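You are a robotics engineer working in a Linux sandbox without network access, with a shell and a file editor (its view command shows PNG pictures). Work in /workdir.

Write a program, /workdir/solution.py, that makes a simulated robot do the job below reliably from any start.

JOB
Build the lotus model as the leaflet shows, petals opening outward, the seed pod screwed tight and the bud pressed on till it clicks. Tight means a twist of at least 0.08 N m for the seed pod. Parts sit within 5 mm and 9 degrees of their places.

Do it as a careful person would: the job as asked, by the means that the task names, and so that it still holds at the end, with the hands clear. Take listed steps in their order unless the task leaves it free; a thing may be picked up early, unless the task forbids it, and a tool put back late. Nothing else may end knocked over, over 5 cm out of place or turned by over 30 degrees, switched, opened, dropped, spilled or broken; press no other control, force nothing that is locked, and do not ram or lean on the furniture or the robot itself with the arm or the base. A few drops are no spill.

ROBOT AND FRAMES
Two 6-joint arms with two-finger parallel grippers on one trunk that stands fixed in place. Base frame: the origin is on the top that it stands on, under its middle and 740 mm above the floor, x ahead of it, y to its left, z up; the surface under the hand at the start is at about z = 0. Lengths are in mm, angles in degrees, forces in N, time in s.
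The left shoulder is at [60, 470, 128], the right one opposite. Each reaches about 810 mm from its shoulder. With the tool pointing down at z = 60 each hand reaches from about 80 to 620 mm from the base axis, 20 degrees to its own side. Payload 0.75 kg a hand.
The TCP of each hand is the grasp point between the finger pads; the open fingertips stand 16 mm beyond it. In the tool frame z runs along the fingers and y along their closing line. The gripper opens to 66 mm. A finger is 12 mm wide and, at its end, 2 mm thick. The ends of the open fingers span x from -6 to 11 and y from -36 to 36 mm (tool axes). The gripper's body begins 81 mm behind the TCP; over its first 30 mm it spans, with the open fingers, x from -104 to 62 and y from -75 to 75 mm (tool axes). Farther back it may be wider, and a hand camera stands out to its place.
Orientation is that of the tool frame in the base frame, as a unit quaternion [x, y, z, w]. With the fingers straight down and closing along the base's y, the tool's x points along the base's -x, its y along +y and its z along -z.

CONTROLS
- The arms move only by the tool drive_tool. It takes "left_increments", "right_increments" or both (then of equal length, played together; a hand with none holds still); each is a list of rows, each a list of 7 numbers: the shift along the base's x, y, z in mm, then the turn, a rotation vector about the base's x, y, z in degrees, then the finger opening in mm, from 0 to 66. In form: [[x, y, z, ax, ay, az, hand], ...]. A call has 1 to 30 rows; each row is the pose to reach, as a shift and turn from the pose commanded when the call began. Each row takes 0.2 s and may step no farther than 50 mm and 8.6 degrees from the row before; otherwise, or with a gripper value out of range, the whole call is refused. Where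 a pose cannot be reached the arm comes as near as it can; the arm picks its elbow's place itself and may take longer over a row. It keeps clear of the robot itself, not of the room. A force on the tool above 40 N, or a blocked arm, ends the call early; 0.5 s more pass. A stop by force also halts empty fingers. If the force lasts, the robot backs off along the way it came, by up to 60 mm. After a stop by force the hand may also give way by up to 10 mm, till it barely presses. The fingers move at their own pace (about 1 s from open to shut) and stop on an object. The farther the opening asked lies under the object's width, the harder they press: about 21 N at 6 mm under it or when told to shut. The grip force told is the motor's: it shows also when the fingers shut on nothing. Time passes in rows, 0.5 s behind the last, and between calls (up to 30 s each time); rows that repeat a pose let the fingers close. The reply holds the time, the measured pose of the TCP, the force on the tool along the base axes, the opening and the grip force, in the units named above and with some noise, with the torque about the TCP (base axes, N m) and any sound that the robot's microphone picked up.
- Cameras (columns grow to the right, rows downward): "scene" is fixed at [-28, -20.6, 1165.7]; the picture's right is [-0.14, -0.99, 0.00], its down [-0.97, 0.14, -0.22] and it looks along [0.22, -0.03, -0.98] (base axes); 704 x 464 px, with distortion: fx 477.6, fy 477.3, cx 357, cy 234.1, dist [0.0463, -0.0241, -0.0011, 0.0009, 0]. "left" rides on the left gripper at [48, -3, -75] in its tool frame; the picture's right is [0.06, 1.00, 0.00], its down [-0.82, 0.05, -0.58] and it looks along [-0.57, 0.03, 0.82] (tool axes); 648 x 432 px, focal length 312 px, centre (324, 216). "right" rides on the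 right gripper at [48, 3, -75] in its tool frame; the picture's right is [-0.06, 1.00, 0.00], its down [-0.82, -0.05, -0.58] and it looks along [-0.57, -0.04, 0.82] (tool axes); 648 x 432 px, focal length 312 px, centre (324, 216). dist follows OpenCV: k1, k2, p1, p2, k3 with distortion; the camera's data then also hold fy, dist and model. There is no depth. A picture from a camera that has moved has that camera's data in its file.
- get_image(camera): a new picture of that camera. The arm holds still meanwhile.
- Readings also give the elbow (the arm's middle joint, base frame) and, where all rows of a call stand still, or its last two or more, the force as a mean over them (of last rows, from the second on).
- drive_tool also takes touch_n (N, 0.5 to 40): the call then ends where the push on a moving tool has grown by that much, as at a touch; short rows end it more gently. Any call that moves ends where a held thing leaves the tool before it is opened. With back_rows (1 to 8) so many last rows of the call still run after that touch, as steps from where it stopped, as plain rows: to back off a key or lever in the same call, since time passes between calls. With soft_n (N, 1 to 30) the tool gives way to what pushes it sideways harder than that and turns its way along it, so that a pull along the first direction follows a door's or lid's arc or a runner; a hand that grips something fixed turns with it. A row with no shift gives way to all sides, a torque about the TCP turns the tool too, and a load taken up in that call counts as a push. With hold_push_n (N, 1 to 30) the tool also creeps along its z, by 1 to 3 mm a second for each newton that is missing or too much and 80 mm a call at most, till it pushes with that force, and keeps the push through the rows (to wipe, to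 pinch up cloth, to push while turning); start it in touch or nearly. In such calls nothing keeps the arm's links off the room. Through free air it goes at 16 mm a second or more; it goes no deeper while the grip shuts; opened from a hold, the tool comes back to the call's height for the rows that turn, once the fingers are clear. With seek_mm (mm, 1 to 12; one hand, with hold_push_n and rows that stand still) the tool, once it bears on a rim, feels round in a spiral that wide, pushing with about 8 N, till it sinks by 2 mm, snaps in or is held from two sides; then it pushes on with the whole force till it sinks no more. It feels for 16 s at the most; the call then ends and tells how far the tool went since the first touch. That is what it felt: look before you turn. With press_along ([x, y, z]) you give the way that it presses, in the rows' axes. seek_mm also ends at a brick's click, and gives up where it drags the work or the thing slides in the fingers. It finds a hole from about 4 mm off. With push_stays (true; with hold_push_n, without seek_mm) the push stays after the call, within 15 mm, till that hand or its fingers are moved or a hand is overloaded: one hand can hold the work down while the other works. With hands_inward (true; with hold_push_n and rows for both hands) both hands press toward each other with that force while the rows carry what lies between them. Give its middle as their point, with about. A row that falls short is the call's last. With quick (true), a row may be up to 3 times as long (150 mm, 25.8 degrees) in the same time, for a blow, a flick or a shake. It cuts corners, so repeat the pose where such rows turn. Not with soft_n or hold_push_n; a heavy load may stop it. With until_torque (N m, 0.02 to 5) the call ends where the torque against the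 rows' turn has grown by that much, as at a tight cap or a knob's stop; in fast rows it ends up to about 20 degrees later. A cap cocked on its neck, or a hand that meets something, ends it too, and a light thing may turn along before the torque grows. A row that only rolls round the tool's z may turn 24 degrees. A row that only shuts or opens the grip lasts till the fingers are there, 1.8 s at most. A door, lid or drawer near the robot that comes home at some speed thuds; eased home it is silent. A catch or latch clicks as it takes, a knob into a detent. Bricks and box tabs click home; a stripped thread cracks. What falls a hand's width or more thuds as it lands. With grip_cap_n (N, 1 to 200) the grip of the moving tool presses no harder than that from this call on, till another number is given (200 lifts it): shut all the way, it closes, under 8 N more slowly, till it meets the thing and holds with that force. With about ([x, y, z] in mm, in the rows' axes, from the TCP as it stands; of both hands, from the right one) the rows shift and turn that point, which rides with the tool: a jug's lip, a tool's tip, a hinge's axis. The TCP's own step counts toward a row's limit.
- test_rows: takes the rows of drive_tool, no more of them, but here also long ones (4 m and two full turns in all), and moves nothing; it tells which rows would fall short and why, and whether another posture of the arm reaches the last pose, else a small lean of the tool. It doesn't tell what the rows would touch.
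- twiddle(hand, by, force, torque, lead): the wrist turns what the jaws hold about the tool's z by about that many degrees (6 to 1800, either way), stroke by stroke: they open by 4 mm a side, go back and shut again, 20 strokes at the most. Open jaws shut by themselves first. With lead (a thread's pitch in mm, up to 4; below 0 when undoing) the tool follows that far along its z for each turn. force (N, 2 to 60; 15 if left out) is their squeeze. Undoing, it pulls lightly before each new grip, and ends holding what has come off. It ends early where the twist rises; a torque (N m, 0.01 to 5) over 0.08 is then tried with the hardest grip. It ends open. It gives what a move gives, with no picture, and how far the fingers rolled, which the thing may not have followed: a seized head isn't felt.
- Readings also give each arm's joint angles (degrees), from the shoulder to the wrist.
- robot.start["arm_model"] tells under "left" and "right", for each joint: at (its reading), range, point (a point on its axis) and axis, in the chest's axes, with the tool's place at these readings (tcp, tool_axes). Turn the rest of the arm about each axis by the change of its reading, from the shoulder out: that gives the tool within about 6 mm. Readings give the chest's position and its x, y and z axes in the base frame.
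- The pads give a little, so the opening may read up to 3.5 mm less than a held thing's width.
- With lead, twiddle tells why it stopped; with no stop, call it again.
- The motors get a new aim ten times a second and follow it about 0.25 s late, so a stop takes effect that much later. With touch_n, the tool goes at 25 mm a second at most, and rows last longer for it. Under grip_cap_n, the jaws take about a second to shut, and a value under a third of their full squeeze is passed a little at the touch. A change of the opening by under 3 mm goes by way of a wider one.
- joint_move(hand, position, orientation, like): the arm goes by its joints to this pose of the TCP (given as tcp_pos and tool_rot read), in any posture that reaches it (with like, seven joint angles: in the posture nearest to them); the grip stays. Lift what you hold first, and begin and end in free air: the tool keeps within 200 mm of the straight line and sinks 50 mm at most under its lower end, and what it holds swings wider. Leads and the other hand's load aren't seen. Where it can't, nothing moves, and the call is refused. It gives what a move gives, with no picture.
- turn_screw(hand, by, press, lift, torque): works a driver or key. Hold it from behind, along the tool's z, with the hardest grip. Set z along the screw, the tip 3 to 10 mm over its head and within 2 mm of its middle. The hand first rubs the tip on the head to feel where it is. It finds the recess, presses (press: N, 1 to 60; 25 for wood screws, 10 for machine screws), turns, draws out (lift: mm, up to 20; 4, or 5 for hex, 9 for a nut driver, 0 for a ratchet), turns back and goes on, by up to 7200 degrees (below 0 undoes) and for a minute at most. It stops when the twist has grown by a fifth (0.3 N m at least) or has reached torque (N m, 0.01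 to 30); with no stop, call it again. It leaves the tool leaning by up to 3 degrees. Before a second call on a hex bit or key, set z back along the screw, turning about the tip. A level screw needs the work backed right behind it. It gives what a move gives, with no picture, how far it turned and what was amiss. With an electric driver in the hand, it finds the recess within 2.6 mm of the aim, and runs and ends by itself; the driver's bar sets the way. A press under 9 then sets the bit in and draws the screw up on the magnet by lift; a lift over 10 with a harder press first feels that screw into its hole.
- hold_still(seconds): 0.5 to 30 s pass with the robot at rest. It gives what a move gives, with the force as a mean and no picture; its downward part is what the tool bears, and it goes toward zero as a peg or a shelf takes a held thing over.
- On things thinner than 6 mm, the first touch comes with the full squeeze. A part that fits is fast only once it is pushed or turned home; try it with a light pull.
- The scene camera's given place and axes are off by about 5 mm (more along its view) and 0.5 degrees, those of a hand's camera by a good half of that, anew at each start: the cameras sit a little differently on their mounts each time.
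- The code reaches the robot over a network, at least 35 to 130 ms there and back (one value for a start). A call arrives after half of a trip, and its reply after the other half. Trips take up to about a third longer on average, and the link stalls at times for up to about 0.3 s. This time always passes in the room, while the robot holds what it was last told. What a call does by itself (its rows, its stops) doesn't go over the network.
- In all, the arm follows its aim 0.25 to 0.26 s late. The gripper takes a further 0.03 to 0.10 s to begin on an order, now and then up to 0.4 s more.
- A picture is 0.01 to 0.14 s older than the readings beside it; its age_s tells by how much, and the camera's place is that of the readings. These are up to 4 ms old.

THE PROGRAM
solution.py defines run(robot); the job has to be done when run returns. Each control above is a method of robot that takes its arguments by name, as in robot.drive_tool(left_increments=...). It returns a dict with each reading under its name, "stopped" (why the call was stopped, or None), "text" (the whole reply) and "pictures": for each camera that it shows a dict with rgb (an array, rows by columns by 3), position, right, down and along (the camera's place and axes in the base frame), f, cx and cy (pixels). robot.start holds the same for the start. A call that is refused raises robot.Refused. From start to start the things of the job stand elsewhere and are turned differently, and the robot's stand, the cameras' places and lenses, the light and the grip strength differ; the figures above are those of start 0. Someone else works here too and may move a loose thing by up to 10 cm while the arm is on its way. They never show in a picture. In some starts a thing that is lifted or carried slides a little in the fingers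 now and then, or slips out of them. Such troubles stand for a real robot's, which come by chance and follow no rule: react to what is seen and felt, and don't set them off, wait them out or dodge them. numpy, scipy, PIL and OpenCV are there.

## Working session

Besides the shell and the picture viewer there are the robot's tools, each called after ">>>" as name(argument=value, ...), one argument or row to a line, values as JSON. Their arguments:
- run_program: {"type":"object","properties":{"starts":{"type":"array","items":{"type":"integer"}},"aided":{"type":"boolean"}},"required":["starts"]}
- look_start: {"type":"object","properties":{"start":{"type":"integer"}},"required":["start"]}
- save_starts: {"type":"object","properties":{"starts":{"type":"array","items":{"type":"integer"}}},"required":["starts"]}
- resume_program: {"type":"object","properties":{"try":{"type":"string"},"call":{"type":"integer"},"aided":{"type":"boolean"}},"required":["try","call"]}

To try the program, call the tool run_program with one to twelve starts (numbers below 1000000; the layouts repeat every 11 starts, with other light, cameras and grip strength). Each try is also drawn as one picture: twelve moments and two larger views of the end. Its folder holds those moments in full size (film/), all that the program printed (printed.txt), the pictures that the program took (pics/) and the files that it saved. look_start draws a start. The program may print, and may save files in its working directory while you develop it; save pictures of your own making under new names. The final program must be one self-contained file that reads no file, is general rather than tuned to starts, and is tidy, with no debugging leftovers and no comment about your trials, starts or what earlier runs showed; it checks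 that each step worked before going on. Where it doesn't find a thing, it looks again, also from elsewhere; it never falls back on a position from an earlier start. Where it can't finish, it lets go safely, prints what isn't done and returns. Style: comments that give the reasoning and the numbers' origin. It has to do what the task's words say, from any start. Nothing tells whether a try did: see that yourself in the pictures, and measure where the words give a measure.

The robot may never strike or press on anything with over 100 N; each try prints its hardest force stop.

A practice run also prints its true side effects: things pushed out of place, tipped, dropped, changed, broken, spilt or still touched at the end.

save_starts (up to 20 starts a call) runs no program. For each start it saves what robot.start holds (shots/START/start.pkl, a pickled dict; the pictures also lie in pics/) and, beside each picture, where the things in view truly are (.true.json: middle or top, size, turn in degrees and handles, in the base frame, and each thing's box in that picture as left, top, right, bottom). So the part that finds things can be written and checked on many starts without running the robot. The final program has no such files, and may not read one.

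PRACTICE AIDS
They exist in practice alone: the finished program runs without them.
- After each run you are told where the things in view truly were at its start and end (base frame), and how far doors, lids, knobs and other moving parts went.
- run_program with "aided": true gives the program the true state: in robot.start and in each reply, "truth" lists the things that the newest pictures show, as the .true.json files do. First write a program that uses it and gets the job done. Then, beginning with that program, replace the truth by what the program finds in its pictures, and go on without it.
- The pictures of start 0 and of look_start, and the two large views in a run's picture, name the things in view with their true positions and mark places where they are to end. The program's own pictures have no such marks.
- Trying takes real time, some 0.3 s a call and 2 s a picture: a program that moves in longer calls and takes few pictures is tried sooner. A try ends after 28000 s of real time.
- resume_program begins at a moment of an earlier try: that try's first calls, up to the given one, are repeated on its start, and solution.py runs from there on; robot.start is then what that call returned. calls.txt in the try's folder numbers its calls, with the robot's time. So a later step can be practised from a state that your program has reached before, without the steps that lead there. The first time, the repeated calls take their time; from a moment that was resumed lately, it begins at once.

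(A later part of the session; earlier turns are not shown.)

View /workdir/v/h.png

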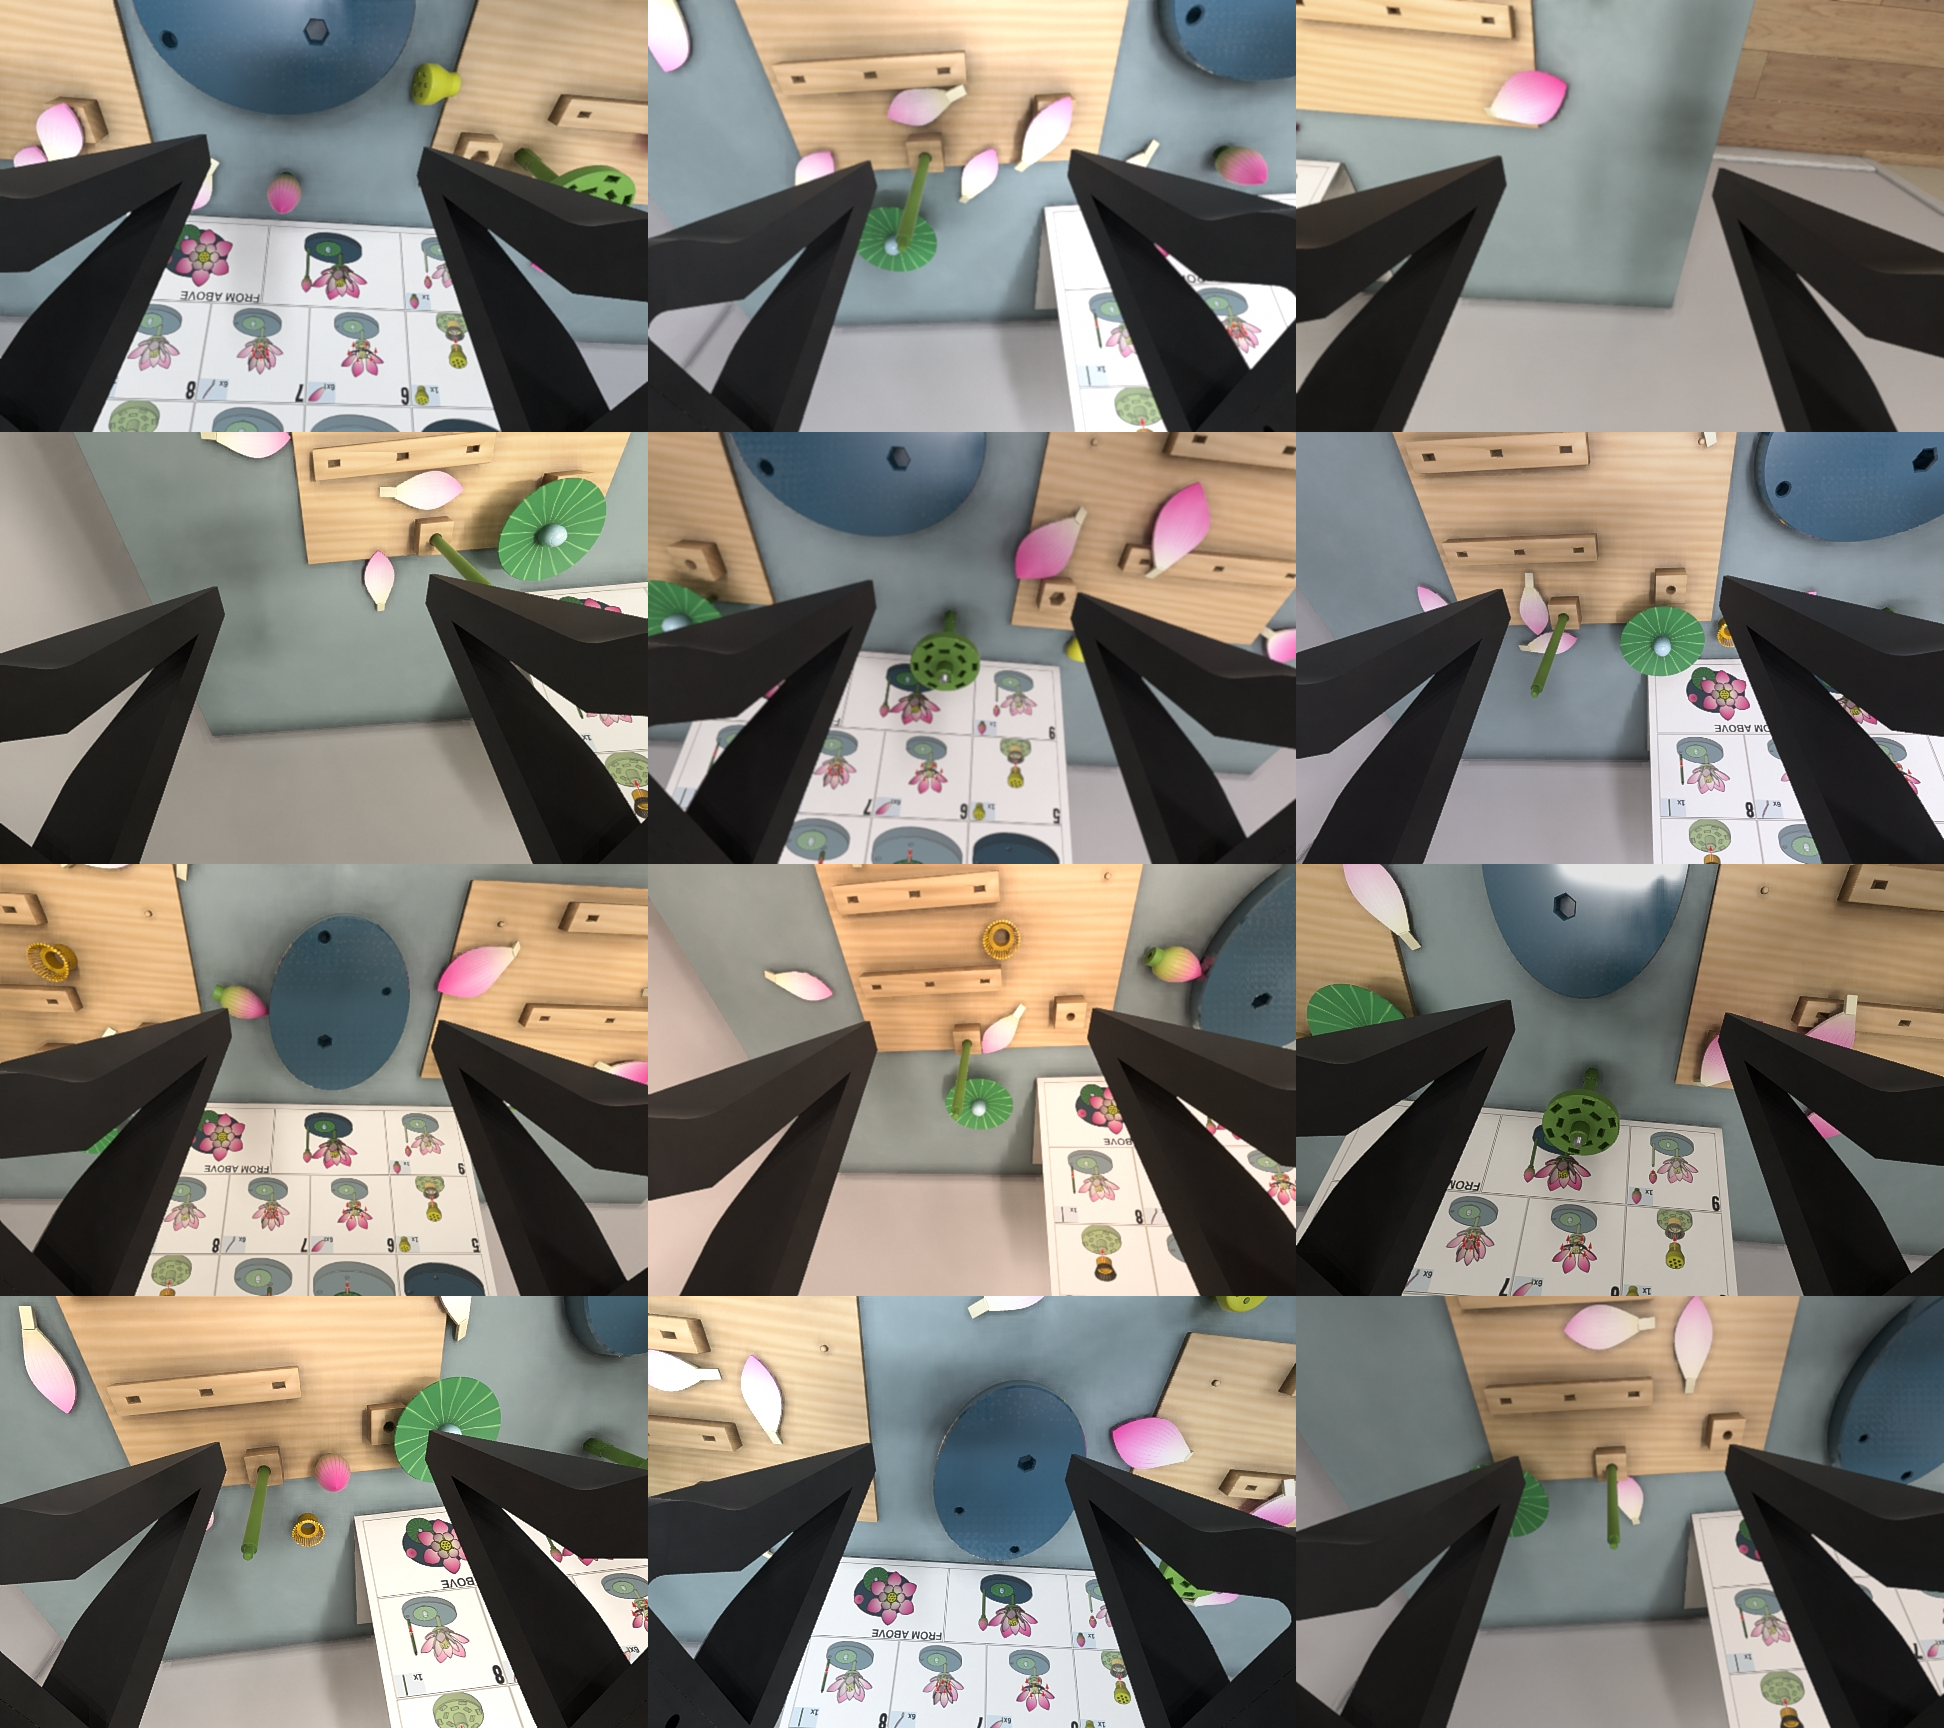

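```bash
mkdir -p /workdir/src /workdir/exp; cd /workdir; cat > exp/lib0.py <<'EOF'
import numpy as np, pickle, os, sys, time
from scipy.spatial.transform import Rotation as Rot
np.set_printoptions(precision=2, suppress=True, linewidth=160)
DOWN = np.diag([-1.0, 1.0, -1.0])
def rz(a): return Rot.from_euler('z', a, degrees=True).as_matrix()
def ry(a): return Rot.from_euler('y', a, degrees=True).as_matrix()
def rx(a): return Rot.from_euler('x', a, degrees=True).as_matrix()
def tool(yaw=0, pitch=0, roll=0):
    # pitch>0: fingers point forward (along yaw direction)
    return rz(yaw) @ ry(-pitch) @ DOWN @ rz(roll)
class X:
    def __init__(s, robot):
        s.r = robot; s.last = robot.start; s.open = {h: float(min(66,robot.start[h+'_opening'])) for h in ('left','right')}; s.log=[]
    def pose(s, h):
        return np.array(s.last[h+'_tcp_pos'], float), Rot.from_quat(s.last[h+'_tool_rot']).as_matrix()
    def call(s, name, **kw):
        r = getattr(s.r, name)(**kw)
        if 'left_tcp_pos' in r: s.last = r
        s.log.append((name, kw, {k: v for k, v in r.items()}))
        return r
    def rel(s, h, dp, dr=(0,0,0), opening=None, step=40, rstep=7.5, hold=0, **kw):
        if opening is not None: s.open[h] = opening
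        dp = np.array(dp, float); dr = np.array(dr, float)
        n = int(max(1, np.ceil(np.linalg.norm(dp)/step), np.ceil(np.linalg.norm(dr)/rstep)))
        while n > 0:
            rows = []
            m = min(n, 30-hold)
            for i in range(1, m+1):
                rows.append([*map(float,dp*i/n), *map(float,dr*i/n), s.open[h]])
            rows += [rows[-1]]*hold
            r = s.call('drive_tool', **{h+'_increments': rows}, **kw)
            if r['stopped']: print('  stopped', r['stopped']); break
            dp = dp*(n-m)/n; dr = dr*(n-m)/n; n -= m
        return r
    def go(s, h, p, R=None, it=1, **kw):
        for _ in range(it):
            p0, R0 = s.pose(h)
            dr = np.zeros(3) if R is None else Rot.from_matrix(R @ R0.T).as_rotvec(degrees=True)
            r = s.rel(h, np.array(p)-p0, dr, **kw)
        return r
    def err(s,h,p,R):
        p0,R0=s.pose(h); return p0-np.array(p), Rot.from_matrix(R0@R.T).as_rotvec(degrees=True)
    def pic(s, cam):
        return s.call('get_image', camera=cam)
    def save(s, name='log.pkl'):
        pickle.dump((s.r.start, s.log), open(name, 'wb'))
EOF
cat > exp/e1.py <<'EOF'
def run(robot):
    x = X(robot)
    print(os.getcwd(), os.listdir('.'), sys.version)
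    print(os.path.exists('/workdir/exp/lib0.py'))
    r = x.rel('right', [0,0,10]); print(r['text']); print(r.keys())
    r = x.pic('right'); print(r['text']); print(r.keys())
    views = [
     ('right',[300,-60,220],tool(0,0)),
     ('right',[330,-60,230],tool(0,20)),
     ('right',[400,-100,200],tool(0,20)),
     ('right',[380,-170,200],tool(0,0)),
     ('right',[370,-110,70],tool(0,0)),
     ('right',[370,-60,70],tool(0,0)),
     ('right',[230,-109,150],tool(0,-20)),
     ('right',[230,-109,70],tool(0,0)),
     ('right',[200,-200,180],tool(0,0)),
     ('right',[140,-310,120],tool(90,0)),
     ('right',[300,-332,80],tool(0,0)),
     ('right',[350,-560,80],tool(0,0)),
     ('right',[350,-560,250],tool(0,0)),
     ('left',[363,200,230],tool(-60,0)),
     ('left',[363,83,170],tool(-60,0)),
     ('left',[363,83,230],tool(-60,0)),
     ('left',[170,100,150],tool(-60,0)),
     ('left',[149,143,50],tool(-115,0)),
     ('left',[149,143,50],tool(-25,0)),
     ('left',[149,200,60],tool(-90,45)),
     ('left',[363,300,230],tool(-60,0)),
    ]
    for h,p,R in views:
        t=time.time()
        x.go(h,p,R); e1=x.err(h,p,R)
        x.go(h,p,R); e2=x.err(h,p,R)
        t1=time.time()
        x.pic(h)
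        print(h,p,e1,e2,x.last[h+'_contact_force'],x.last['time'],round(t1-t,2),round(time.time()-t1,2))
    x.save()
EOF
cat exp/lib0.py exp/e1.py > solution.py
```

```text
(no output)
```

>>> run_program(
  starts=[0],
  aided=true,
)

```text
start 0: the program ran to its end; ended at 58 s after 65 calls; force stops 0; side effects: none; picture: runs/003_start0/film.png
truly, at the start (base frame, mm): blue pond base middle [216.0, -109.0, 13.0], turned 16.0 degrees; flower stem middle [363.0, 83.0, 70.0], turned -90.0 degrees; large petal middle [179.0, 48.0, 7.0], turned 43.0 degrees; large petal middle [496.0, 258.0, 3.0], turned -68.0 degrees; large petal middle [315.0, 163.0, 25.0], turned -19.0 degrees; large petal middle [420.0, 359.0, 3.0], turned 1.0 degrees; large petal middle [55.0, 322.0, 3.0], turned 43.0 degrees; large petal middle [149.0, 143.0, 3.0], turned 65.0 degrees; small petal middle [394.0, -452.0, 10.0], turned -171.0 degrees; small petal middle [450.0, -350.0, 3.0], turned 29.0 degrees; small petal middle [226.0, -535.0, 5.0], turned 142.0 degrees; small petal middle [292.0, -498.0, 19.0], turned -112.0 degrees; small petal middle [282.0, -593.0, 3.0], turned -42.0 degrees; small petal middle [356.0, -573.0, 3.0], turned 142.0 degrees; yellow stamen ring middle [300.0, -332.0, 20.0], turned 25.0 degrees; bud stalk middle [391.0, -395.0, 84.0], turned -90.0 degrees
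truly, at the end (base frame, mm): blue pond base middle [216.0, -109.0, 13.0], turned 16.0 degrees; flower stem middle [363.0, 83.0, 70.0], turned -90.0 degrees; large petal middle [179.0, 48.0, 7.0], turned 43.0 degrees; large petal middle [496.0, 258.0, 3.0], turned -68.0 degrees; large petal middle [315.0, 163.0, 25.0], turned -19.0 degrees; large petal middle [420.0, 359.0, 3.0], turned 1.0 degrees; large petal middle [55.0, 322.0, 3.0], turned 43.0 degrees; large petal middle [149.0, 143.0, 3.0], turned 65.0 degrees; small petal middle [394.0, -452.0, 10.0], turned -171.0 degrees; small petal middle [450.0, -350.0, 3.0], turned 29.0 degrees; small petal middle [226.0, -535.0, 5.0], turned 142.0 degrees; small petal middle [292.0, -498.0, 19.0], turned -112.0 degrees; small petal middle [282.0, -593.0, 3.0], turned -42.0 degrees; small petal middle [356.0, -573.0, 3.0], turned 142.0 degrees; yellow stamen ring middle [300.0, -332.0, 20.0], turned 25.0 degrees; bud stalk middle [391.0, -395.0, 84.0], turned -90.0 degrees
(array([ 5. ,  3.3, -7.8]), array([-0.76,  0.28, -0.33])) (array([-1.4,  0.3,  0.6]), array([-0.29,  0.04, -0.3 ])) [5.4, 8.9, -0.5] 16.8 0.96 0.47
right [230, -109, 70] (array([-4.9, -3.8,  3.3]), array([-0.23,  0.57,  0.57])) (array([-1.9, -2.6,  2.7]), array([ 0.34, -0.34,  0.46])) [-0.5, -2.5, -1.1] 18.8 0.88 0.39
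right [200, -200, 180] (array([3.4, 9.1, 0.3]), array([ 0.46, -0.46,  0.  ])) (array([ 0.5, -0.6,  1. ]), array([-0.11,  0.  , -0.11])) [3.5, 8.1, 1.3] 21.0 0.84 0.42
right [140, -310, 120] (array([-0.9, -3.1,  6.1]), array([-0.32,  1.94, -0.49])) (array([-1. , -1.7,  0.9]), array([-0.08,  0.41,  0.65])) [3.9, 4.2, 2.2] 25.0 1.75 0.41
right [300, -332, 80] (array([-4.3, -0.6, -1.1]), array([-1.38, -0.46,  0.46])) (array([1.3, 0.7, 0.4]), array([-0.11,  0.  , -0.46])) [-6.9, -3.0, 0.6] 29.0 1.5 0.48
right [350, -560, 80] (array([ 0.9,  4.5, -0.1]), array([0.46, 0.  , 0.  ])) (array([ 0.3, -0.5, -0.4]), array([ 0.34,  0.11, -0.11])) [-5.1, 2.8, -0.4] 31.6 1.14 0.39
right [350, -560, 250] (array([  3. ,  -2.4, -11.6]), array([ 0.69,  1.38, -0.11])) (array([ 1.1, -0.6,  0.4]), array([ 0.11,  0.23, -0.11])) [0.8, -1.1, -3.9] 34.0 0.88 0.4
left [363, 200, 230] (array([1.4, 3.4, 1.9]), array([-0.2 ,  0.11,  0.41])) (array([-0.6, -2.3,  0.7]), array([-0.31, -0.08, -0.26])) [0.0, 0.7, 1.2] 37.2 1.39 0.43
left [363, 83, 170] (array([-2.5,  2.3, -3.7]), array([ 0.43,  0.28, -0.41])) (array([ 0.6, -2.3, -0.1]), array([-0.06, -0.1 , -0.1 ])) [-6.8, 8.4, -3.1] 39.4 0.86 0.41
left [363, 83, 230] (array([ 0.3, -2.1,  0.5]), array([-0.11, -0.2 , -0.  ])) (array([ 0.8, -1.6,  1. ]), array([-0.11, -0.2 , -0.  ])) [1.2, -2.7, 3.0] 41.2 0.66 0.38
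left [170, 100, 150] (array([ 2.7,  1.7, -7.2]), array([1.71, 0.21, 0.25])) (array([-0.8,  0.9, -0.9]), array([ 0.2 , -0.11,  0.25])) [1.7, -7.8, 1.5] 43.8 1.13 0.41
left [149, 143, 50] (array([-0.7,  1.3,  9. ]), array([-0.54,  1.7 ,  0.25])) (array([ 0. , -1. ,  4.5]), array([-1.05,  0.15, -0.32])) [0.7, -0.2, 3.5] 47.1 1.17 0.43
left [149, 143, 50] (array([-1.2,  2.2, -2.2]), array([ 0.72,  0.07, -0.54])) (array([-1.4,  1.8, -2.5]), array([0.72, 0.07, 0.04])) [-0.4, 3.0, 0.6] 51.2 1.78 0.42
left [149, 200, 60] (array([ 0.8, -3.5, -0.7]), array([ 0.72,  1.15, -0.83])) (array([0.8, 0.1, 0.4]), array([-0.48,  0.38,  0.28])) [5.0, -4.5, -1.7] 54.8 1.28 0.72
left [363, 300, 230] (array([-2.7, -1.5,  0.4]), array([-0.73, -0.11, -1.08])) (array([1. , 0.4, 0.6]), array([ 0.2 , -0.11,  0.25])) [-6.5, 3.2, -4.2] 57.9 1.34 0.41
```

```bash
cd /workdir; ls runs/003_start0 runs/003_start0/pics | head -40; head -70 runs/003_start0/printed.txt | cut -c1-400; head -8 runs/003_start0/calls.txt | cut -c1-300
```

```text
runs/003_start0:
calls.txt
film
film.png
log.pkl
pics
printed.txt
solution.py

runs/003_start0/pics:
000_left.json
000_left.png
000_right.json
000_right.png
000_scene.json
000_scene.png
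002_right.json
002_right.png
005_right.json
005_right.png
009_right.json
009_right.png
012_right.json
012_right.png
015_right.json
015_right.png
019_right.json
019_right.png
022_right.json
022_right.png
025_right.json
025_right.png
029_right.json
029_right.png
032_right.json
032_right.png
036_right.json
036_right.png
039_right.json
039_right.png
/workdir/runs/003_start0 ['.link', 'solution.py', 'printed.txt', 'pics'] 3.13.15 (main, Aug  5 2026, 12:25:43) [GCC 15.3.0]
True
time: 0.8
left_tcp_pos: [395.9, 470.9, 204.5]
left_tool_rot: [0.0, 1.0, 0.0, -0.005]
left_contact_force: [-0.2, -0.4, 1.2]
left_wrist_torque: [0.03, 0.12, -0.01]
left_opening: 65.9
left_gripper_force: 0.0
left_joint angles: [-0.1, -3.9, 0.0, 99.1, 0.0, 85.4, -0.2]
left_elbow: [101.3, 470.6, 431.7]
right_tcp_pos: [327.6, -420.1, 313.3]
right_tool_rot: [-0.002, 1.0, 0.0, -0.001]
right_contact_force: [-5.1, -1.6, -5.9]
right_wrist_torque: [0.13, -0.2, 0.02]
right_opening: 66.0
right_gripper_force: 0.1
right_joint angles: [10.6, -14.3, 0.0, 88.9, 0.0, 105.6, 10.3]
right_elbow: [44.7, -472.7, 431.9]
right joints allow a turn about the tool's z of: [160.0, -180.0]
chest position: [0.1, 0.1, 127.9]
chest axes: [[1.0, 0.0, 0.0], [0.0, 1.0, 0.0], [0.0, 0.0, 1.0]]
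dict_keys(['stopped', 'text', 'time', 'left_tcp_pos', 'left_tool_rot', 'left_contact_force', 'left_wrist_torque', 'left_opening', 'left_gripper_force', 'left_joint angles', 'left_elbow', 'right_tcp_pos', 'right_tool_rot', 'right_contact_force', 'right_wrist_torque', 'right_opening', 'right_gripper_force', 'right_joint angles', 'right_elbow', "right joints allow a turn about the tool's z of", 'ches
taken
dict_keys(['stopped', 'text', 'taken', 'truth', 'pictures'])
right [300, -60, 220] (array([-0.5, -1.9,  0.3]), array([-0.69,  0.  ,  0.11])) (array([-1.2,  1.4,  0.2]), array([-0.11,  0.23,  0.11])) [-5.6, -7.9, -3.3] 4.3 1.34 0.45
right [330, -60, 230] (array([  3.3,   4.4, -18.1]), array([-1.28,  1.11,  0.01])) (array([ 1.2,  1.2, -0.6]), array([ 0.34, -0.28,  0.06])) [6.4, 11.4, 3.3] 6.3 0.93 0.38
right [400, -100, 200] (array([-2.6, -1.9,  5.7]), array([ 0.04, -0.17, -0.23])) (array([-0.2, -1. ,  3.9]), array([ 0.54, -0.39,  0.21])) [4.7, 6.5, 2.5] 8.3 0.74 0.35
right [380, -170, 200] (array([ 3.9,  1.5, -5.8]), array([-0.46,  0.23, -0.34])) (array([-0.7, -1.5, -0.1]), array([ 0.11,  0.57, -0.34])) [8.1, 7.9, 2.7] 10.3 0.71 0.37
right [370, -110, 70] (array([-3. , -4.4, 19. ]), array([ 1.49, -1.03,  0.23])) (array([-3.4, -2.7, -4.7]), array([-0.46,  0.  ,  0.11])) [-4.8, -7.8, -0.2] 12.5 1.05 0.36
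right [370, -60, 70] (array([ 3.1,  1.1, -2. ]), array([-0.23, -0.34,  0.23])) (array([ 1.1,  1.5, -2.6]), array([-0.23,  0.23, -0.34])) [3.9, 4.0, 2.0] 14.3 0.68 0.37
right [230, -109, 150] (array([ 5. ,  3.3, -7.8]), array([-0.76,  0.28, -0.33])) (array([-1.4,  0.3,  0.6]), array([-0.29,  0.04, -0.3 ])) [5.4, 8.9, -0.5] 16.8 0.96 0.47
right [230, -109, 70] (array([-4.9, -3.8,  3.3]), array([-0.23,  0.57,  0.57])) (array([-1.9, -2.6,  2.7]), array([ 0.34, -0.34,  0.46])) [-0.5, -2.5, -1.1] 18.8 0.88 0.39
right [200, -200, 180] (array([3.4, 9.1, 0.3]), array([ 0.46, -0.46,  0.  ])) (array([ 0.5, -0.6,  1. ]), array([-0.11,  0.  , -0.11])) [3.5, 8.1, 1.3] 21.0 0.84 0.42
right [140, -310, 120] (array([-0.9, -3.1,  6.1]), array([-0.32,  1.94, -0.49])) (array([-1. , -1.7,  0.9]), array([-0.08,  0.41,  0.65])) [3.9, 4.2, 2.2] 25.0 1.75 0.41
right [300, -332, 80] (array([-4.3, -0.6, -1.1]), array([-1.38, -0.46,  0.46])) (array([1.3, 0.7, 0.4]), array([-0.11,  0.  , -0.46])) [-6.9, -3.0, 0.6] 29.0 1.5 0.48
right [350, -560, 80] (array([ 0.9,  4.5, -0.1]), array([0.46, 0.  , 0.  ])) (array([ 0.3, -0.5, -0.4]), array([ 0.34,  0.11, -0.11])) [-5.1, 2.8, -0.4] 31.6 1.14 0.39
right [350, -560, 250] (array([  3. ,  -2.4, -11.6]), array([ 0.69,  1.38, -0.11])) (array([ 1.1, -0.6,  0.4]), array([ 0.11,  0.23, -0.11])) [0.8, -1.1, -3.9] 34.0 0.88 0.4
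left [363, 200, 230] (array([1.4, 3.4, 1.9]), array([-0.2 ,  0.11,  0.41])) (array([-0.6, -2.3,  0.7]), array([-0.31, -0.08, -0.26])) [0.0, 0.7, 1.2] 37.2 1.39 0.43
left [363, 83, 170] (array([-2.5,  2.3, -3.7]), array([ 0.43,  0.28, -0.41])) (array([ 0.6, -2.3, -0.1]), array([-0.06, -0.1 , -0.1 ])) [-6.8, 8.4, -3.1] 39.4 0.86 0.41
left [363, 83, 230] (array([ 0.3, -2.1,  0.5]), array([-0.11, -0.2 , -0.  ])) (array([ 0.8, -1.6,  1. ]), array([-0.11, -0.2 , -0.  ])) [1.2, -2.7, 3.0] 41.2 0.66 0.38
left [170, 100, 150] (array([ 2.7,  1.7, -7.2]), array([1.71, 0.21, 0.25])) (array([-0.8,  0.9, -0.9]), array([ 0.2 , -0.11,  0.25])) [1.7, -7.8, 1.5] 43.8 1.13 0.41
left [149, 143, 50] (array([-0.7,  1.3,  9. ]), array([-0.54,  1.7 ,  0.25])) (array([ 0. , -1. ,  4.5]), array([-1.05,  0.15, -0.32])) [0.7, -0.2, 3.5] 47.1 1.17 0.43
left [149, 143, 50] (array([-1.2,  2.2, -2.2]), array([ 0.72,  0.07, -0.54])) (array([-1.4,  1.8, -2.5]), array([0.72, 0.07, 0.04])) [-0.4, 3.0, 0.6] 51.2 1.78 0.42
left [149, 200, 60] (array([ 0.8, -3.5, -0.7]), array([ 0.72,  1.15, -0.83])) (array([0.8, 0.1, 0.4]), array([-0.48,  0.38,  0.28])) [5.0, -4.5, -1.7] 54.8 1.28 0.72
left [363, 300, 230] (array([-2.7, -1.5,  0.4]), array([-0.73, -0.11, -1.08])) (array([1. , 0.4, 0.6]), array([ 0.2 , -0.11,  0.25])) [-6.5, 3.2, -4.2] 57.9 1.34 0.41
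1 0.8 s drive_tool
2 0.8 s get_image
3 3.4 s drive_tool
4 4.3 s drive_tool
5 4.4 s get_image
6 5.6 s drive_tool
7 6.3 s drive_tool
8 6.4 s get_image
```

View /workdir/runs/003_start0/film.png

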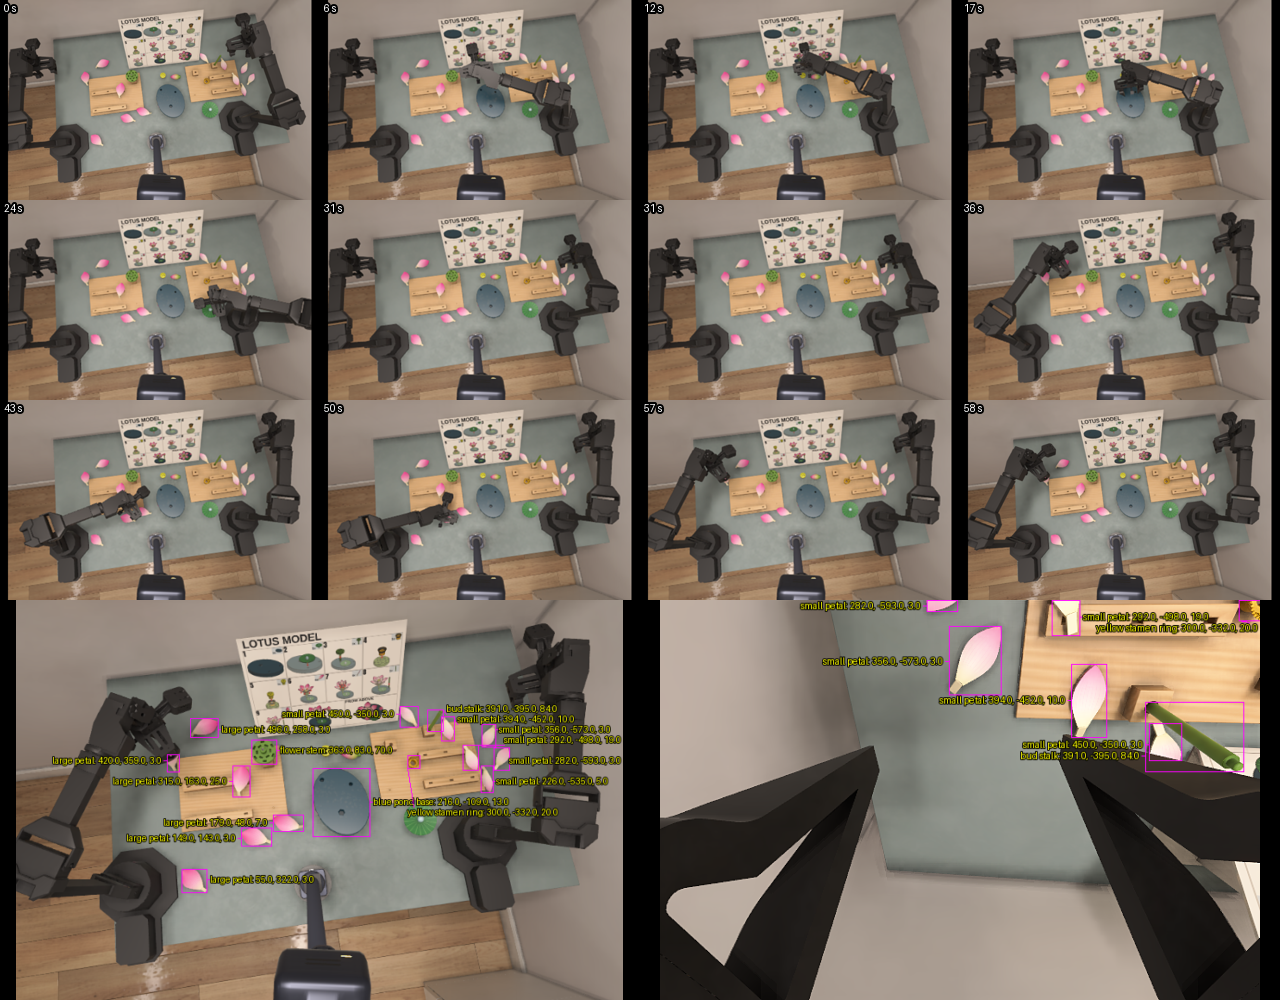

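```bash
cd /workdir; cat > exp/mont.py <<'EOF'
import sys, glob
from PIL import Image, ImageDraw
def mont(files, out, cols=3, scale=1.0, crop=None, rot=False):
    ims=[]
    for f in files:
        im=Image.open(f).convert('RGB')
        if crop: im=im.crop(crop)
        if rot: im=im.rotate(180)
        if scale!=1: im=im.resize((int(im.width*scale),int(im.height*scale)),Image.LANCZOS)
        ImageDraw.Draw(im).text((3,3),f.split('/')[-1],fill=(255,255,0))
        ims.append(im)
    w=max(i.width for i in ims); h=max(i.height for i in ims)
    M=Image.new('RGB',(w*min(cols,len(ims)),h*((len(ims)+cols-1)//cols)))
    for k,im in enumerate(ims): M.paste(im,((k%cols)*w,(k//cols)*h))
    M.save(out)
if __name__=='__main__':
    import argparse
    a=argparse.ArgumentParser(); a.add_argument('files',nargs='+'); a.add_argument('-o',default='/workdir/v/m.png'); a.add_argument('-c',type=int,default=3); a.add_argument('-s',type=float,default=1); a.add_argument('--crop'); a.add_argument('--rot',action='store_true')
    a=a.parse_args()
    mont(a.files,a.o,a.c,a.s,tuple(map(int,a.crop.split(','))) if a.crop else None,a.rot)
EOF
ls runs/003_start0/pics/*.png | tr '\n' ' '; P=runs/003_start0/pics; F=($(ls $P/*.png | tail -21)); python3 exp/mont.py ${F[@]:0:12} -o v/a.png --rot;  python3 exp/mont.py ${F[@]:12:9} -o v/b.png --rot
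```

```text
runs/003_start0/pics/000_left.png runs/003_start0/pics/000_right.png runs/003_start0/pics/000_scene.png runs/003_start0/pics/002_right.png runs/003_start0/pics/005_right.png runs/003_start0/pics/009_right.png runs/003_start0/pics/012_right.png runs/003_start0/pics/015_right.png runs/003_start0/pics/019_right.png runs/003_start0/pics/022_right.png runs/003_start0/pics/025_right.png runs/003_start0/pics/029_right.png runs/003_start0/pics/032_right.png runs/003_start0/pics/036_right.png runs/003_start0/pics/039_right.png runs/003_start0/pics/043_right.png runs/003_start0/pics/046_right.png runs/003_start0/pics/050_left.png runs/003_start0/pics/053_left.png runs/003_start0/pics/056_left.png runs/003_start0/pics/060_left.png runs/003_start0/pics/063_left.png runs/003_start0/pics/067_left.png runs/003_start0/pics/070_left.png runs/003_start0/pics/074_left.png 
```

View /workdir/v/a.png

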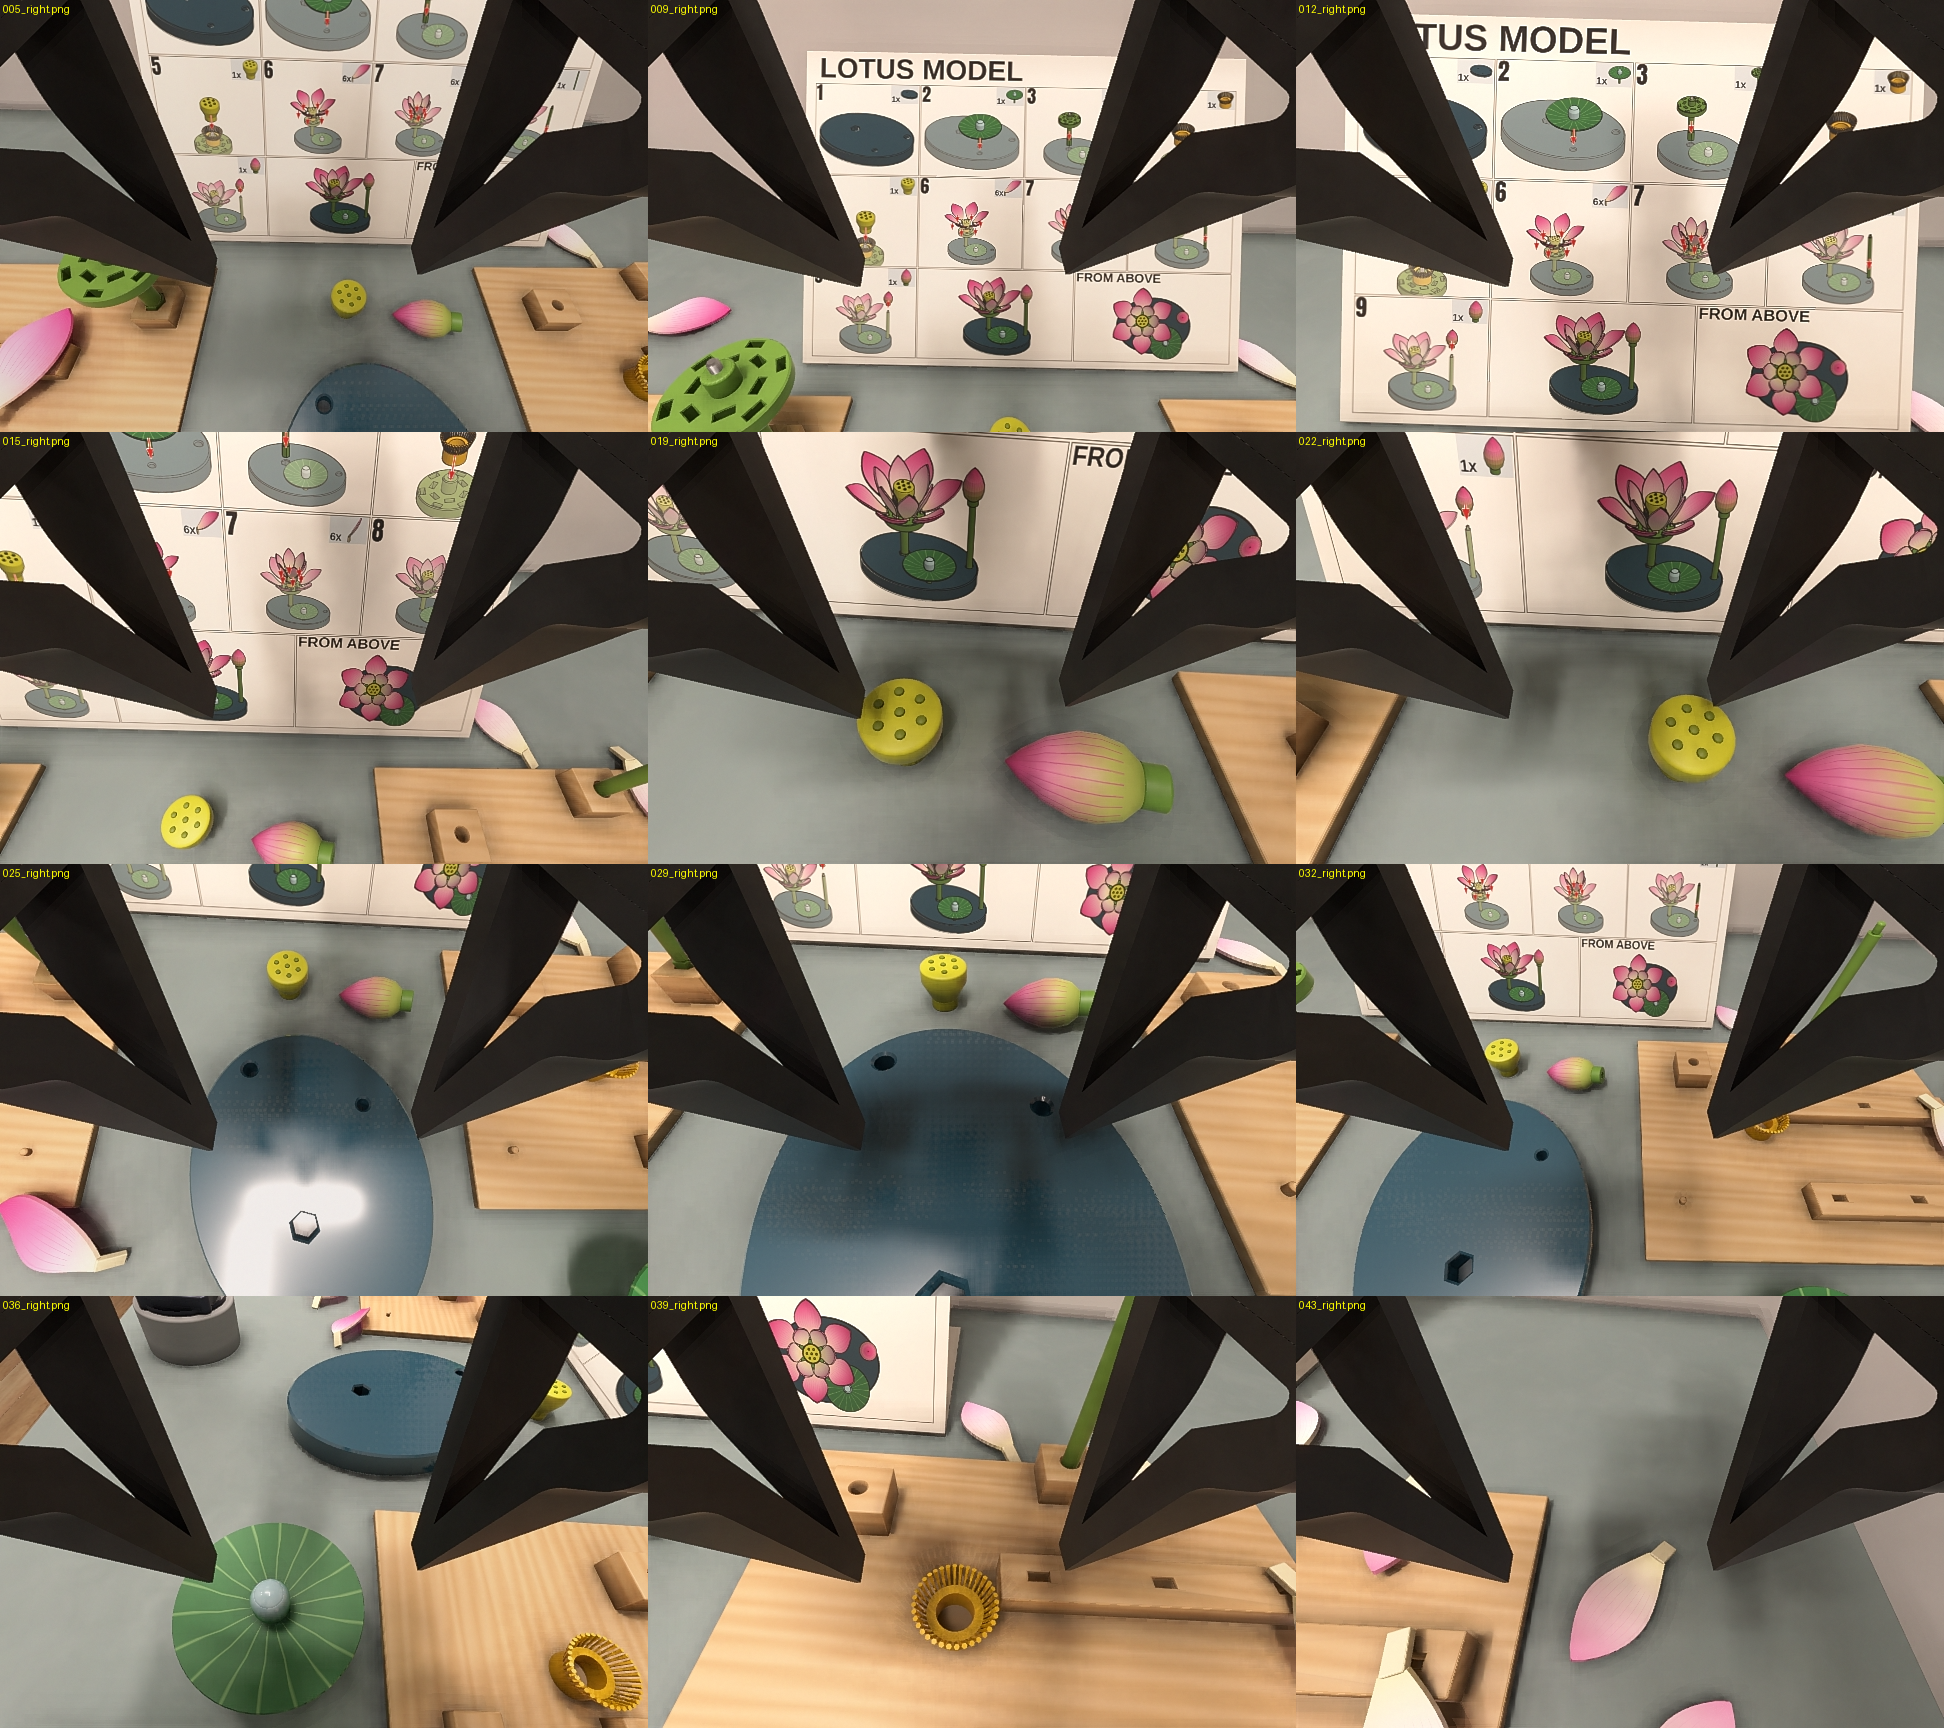

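View /workdir/v/b.png

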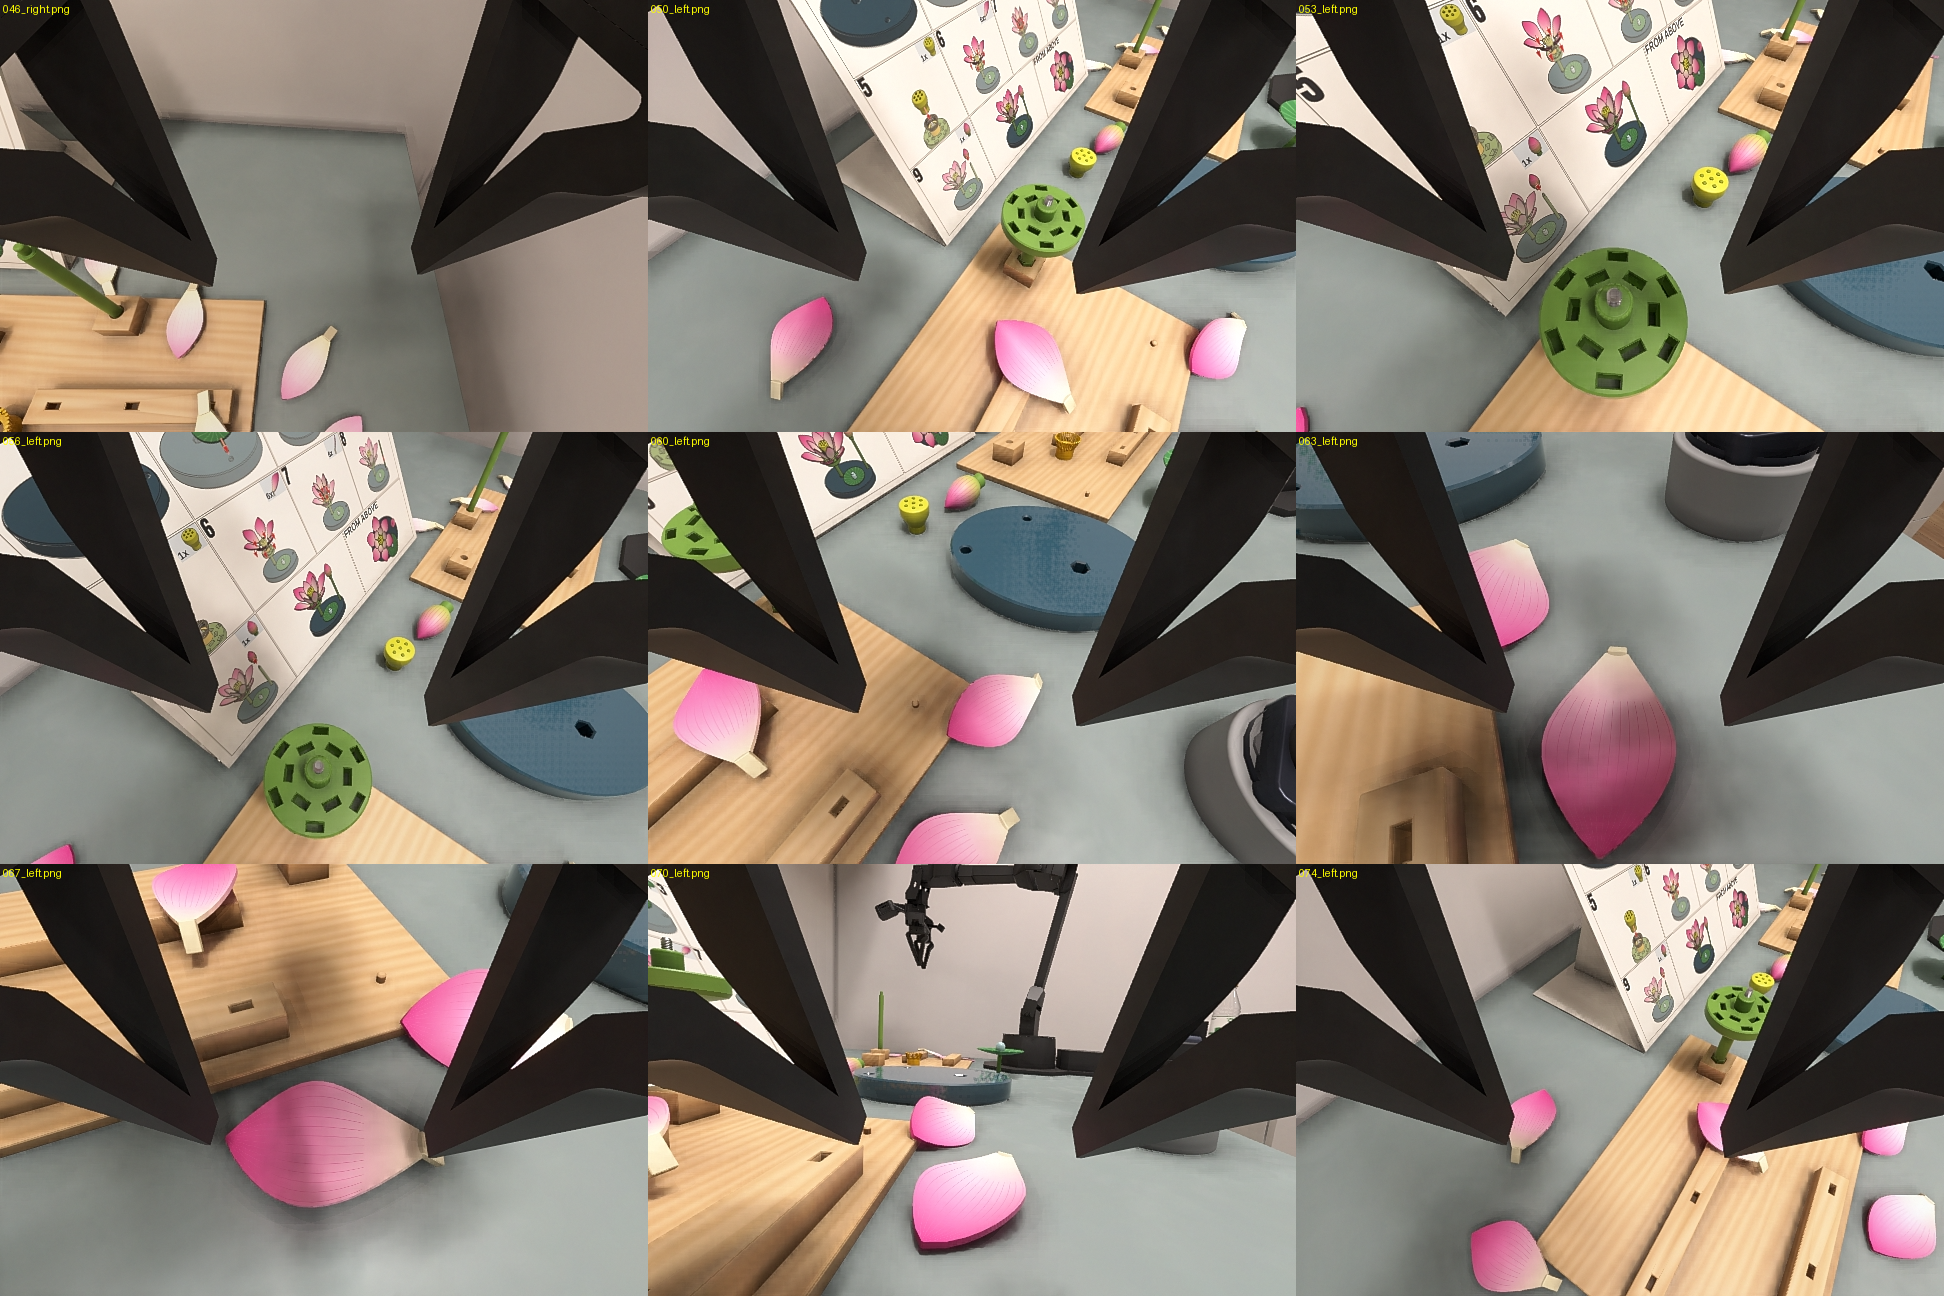

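```bash
cd /workdir; cat > exp/e2.py <<'EOF'
def run(robot):
    x = X(robot)
    rng=np.random.default_rng(1)
    st=[t for t in robot.start['truth']['things'] if t['name']=='bud stalk'][0]['centre'] if isinstance(robot.start['truth'],dict) and 'things' in robot.start['truth'] else None
    print(str(robot.start['truth'])[:300])
    for h,sg in (('left',1),('right',-1)):
        x.go(h,[300,sg*470,300],tool(0,0))
    x.pic('scene')
    for h,sg in (('left',1),('right',-1)):
        for i in range(45):
            p=np.array([rng.uniform(180,380),sg*rng.uniform(-80,380),rng.uniform(220,330)])
            aim=np.degrees(np.arctan2(-30-p[1],540-p[0]))
            R=tool(aim+rng.uniform(-20,20),rng.uniform(-5,45),0)
            R=Rot.from_rotvec((R@np.array([-0.57,0,0.82]))*rng.uniform(-35,35),degrees=True).as_matrix()@R
            x.go(h,p,R,hold=1)
            x.pic(h)
            if i%5==0:
                for d in ([0,15,0],[0,-15,0],[15,0,0]):
                    x.rel(h,d,hold=1); x.pic(h)
        x.go(h,[300,sg*470,300],tool(0,0))
    x.save()
EOF
cat exp/lib0.py exp/e2.py > solution.py
```

```text
(no output)
```

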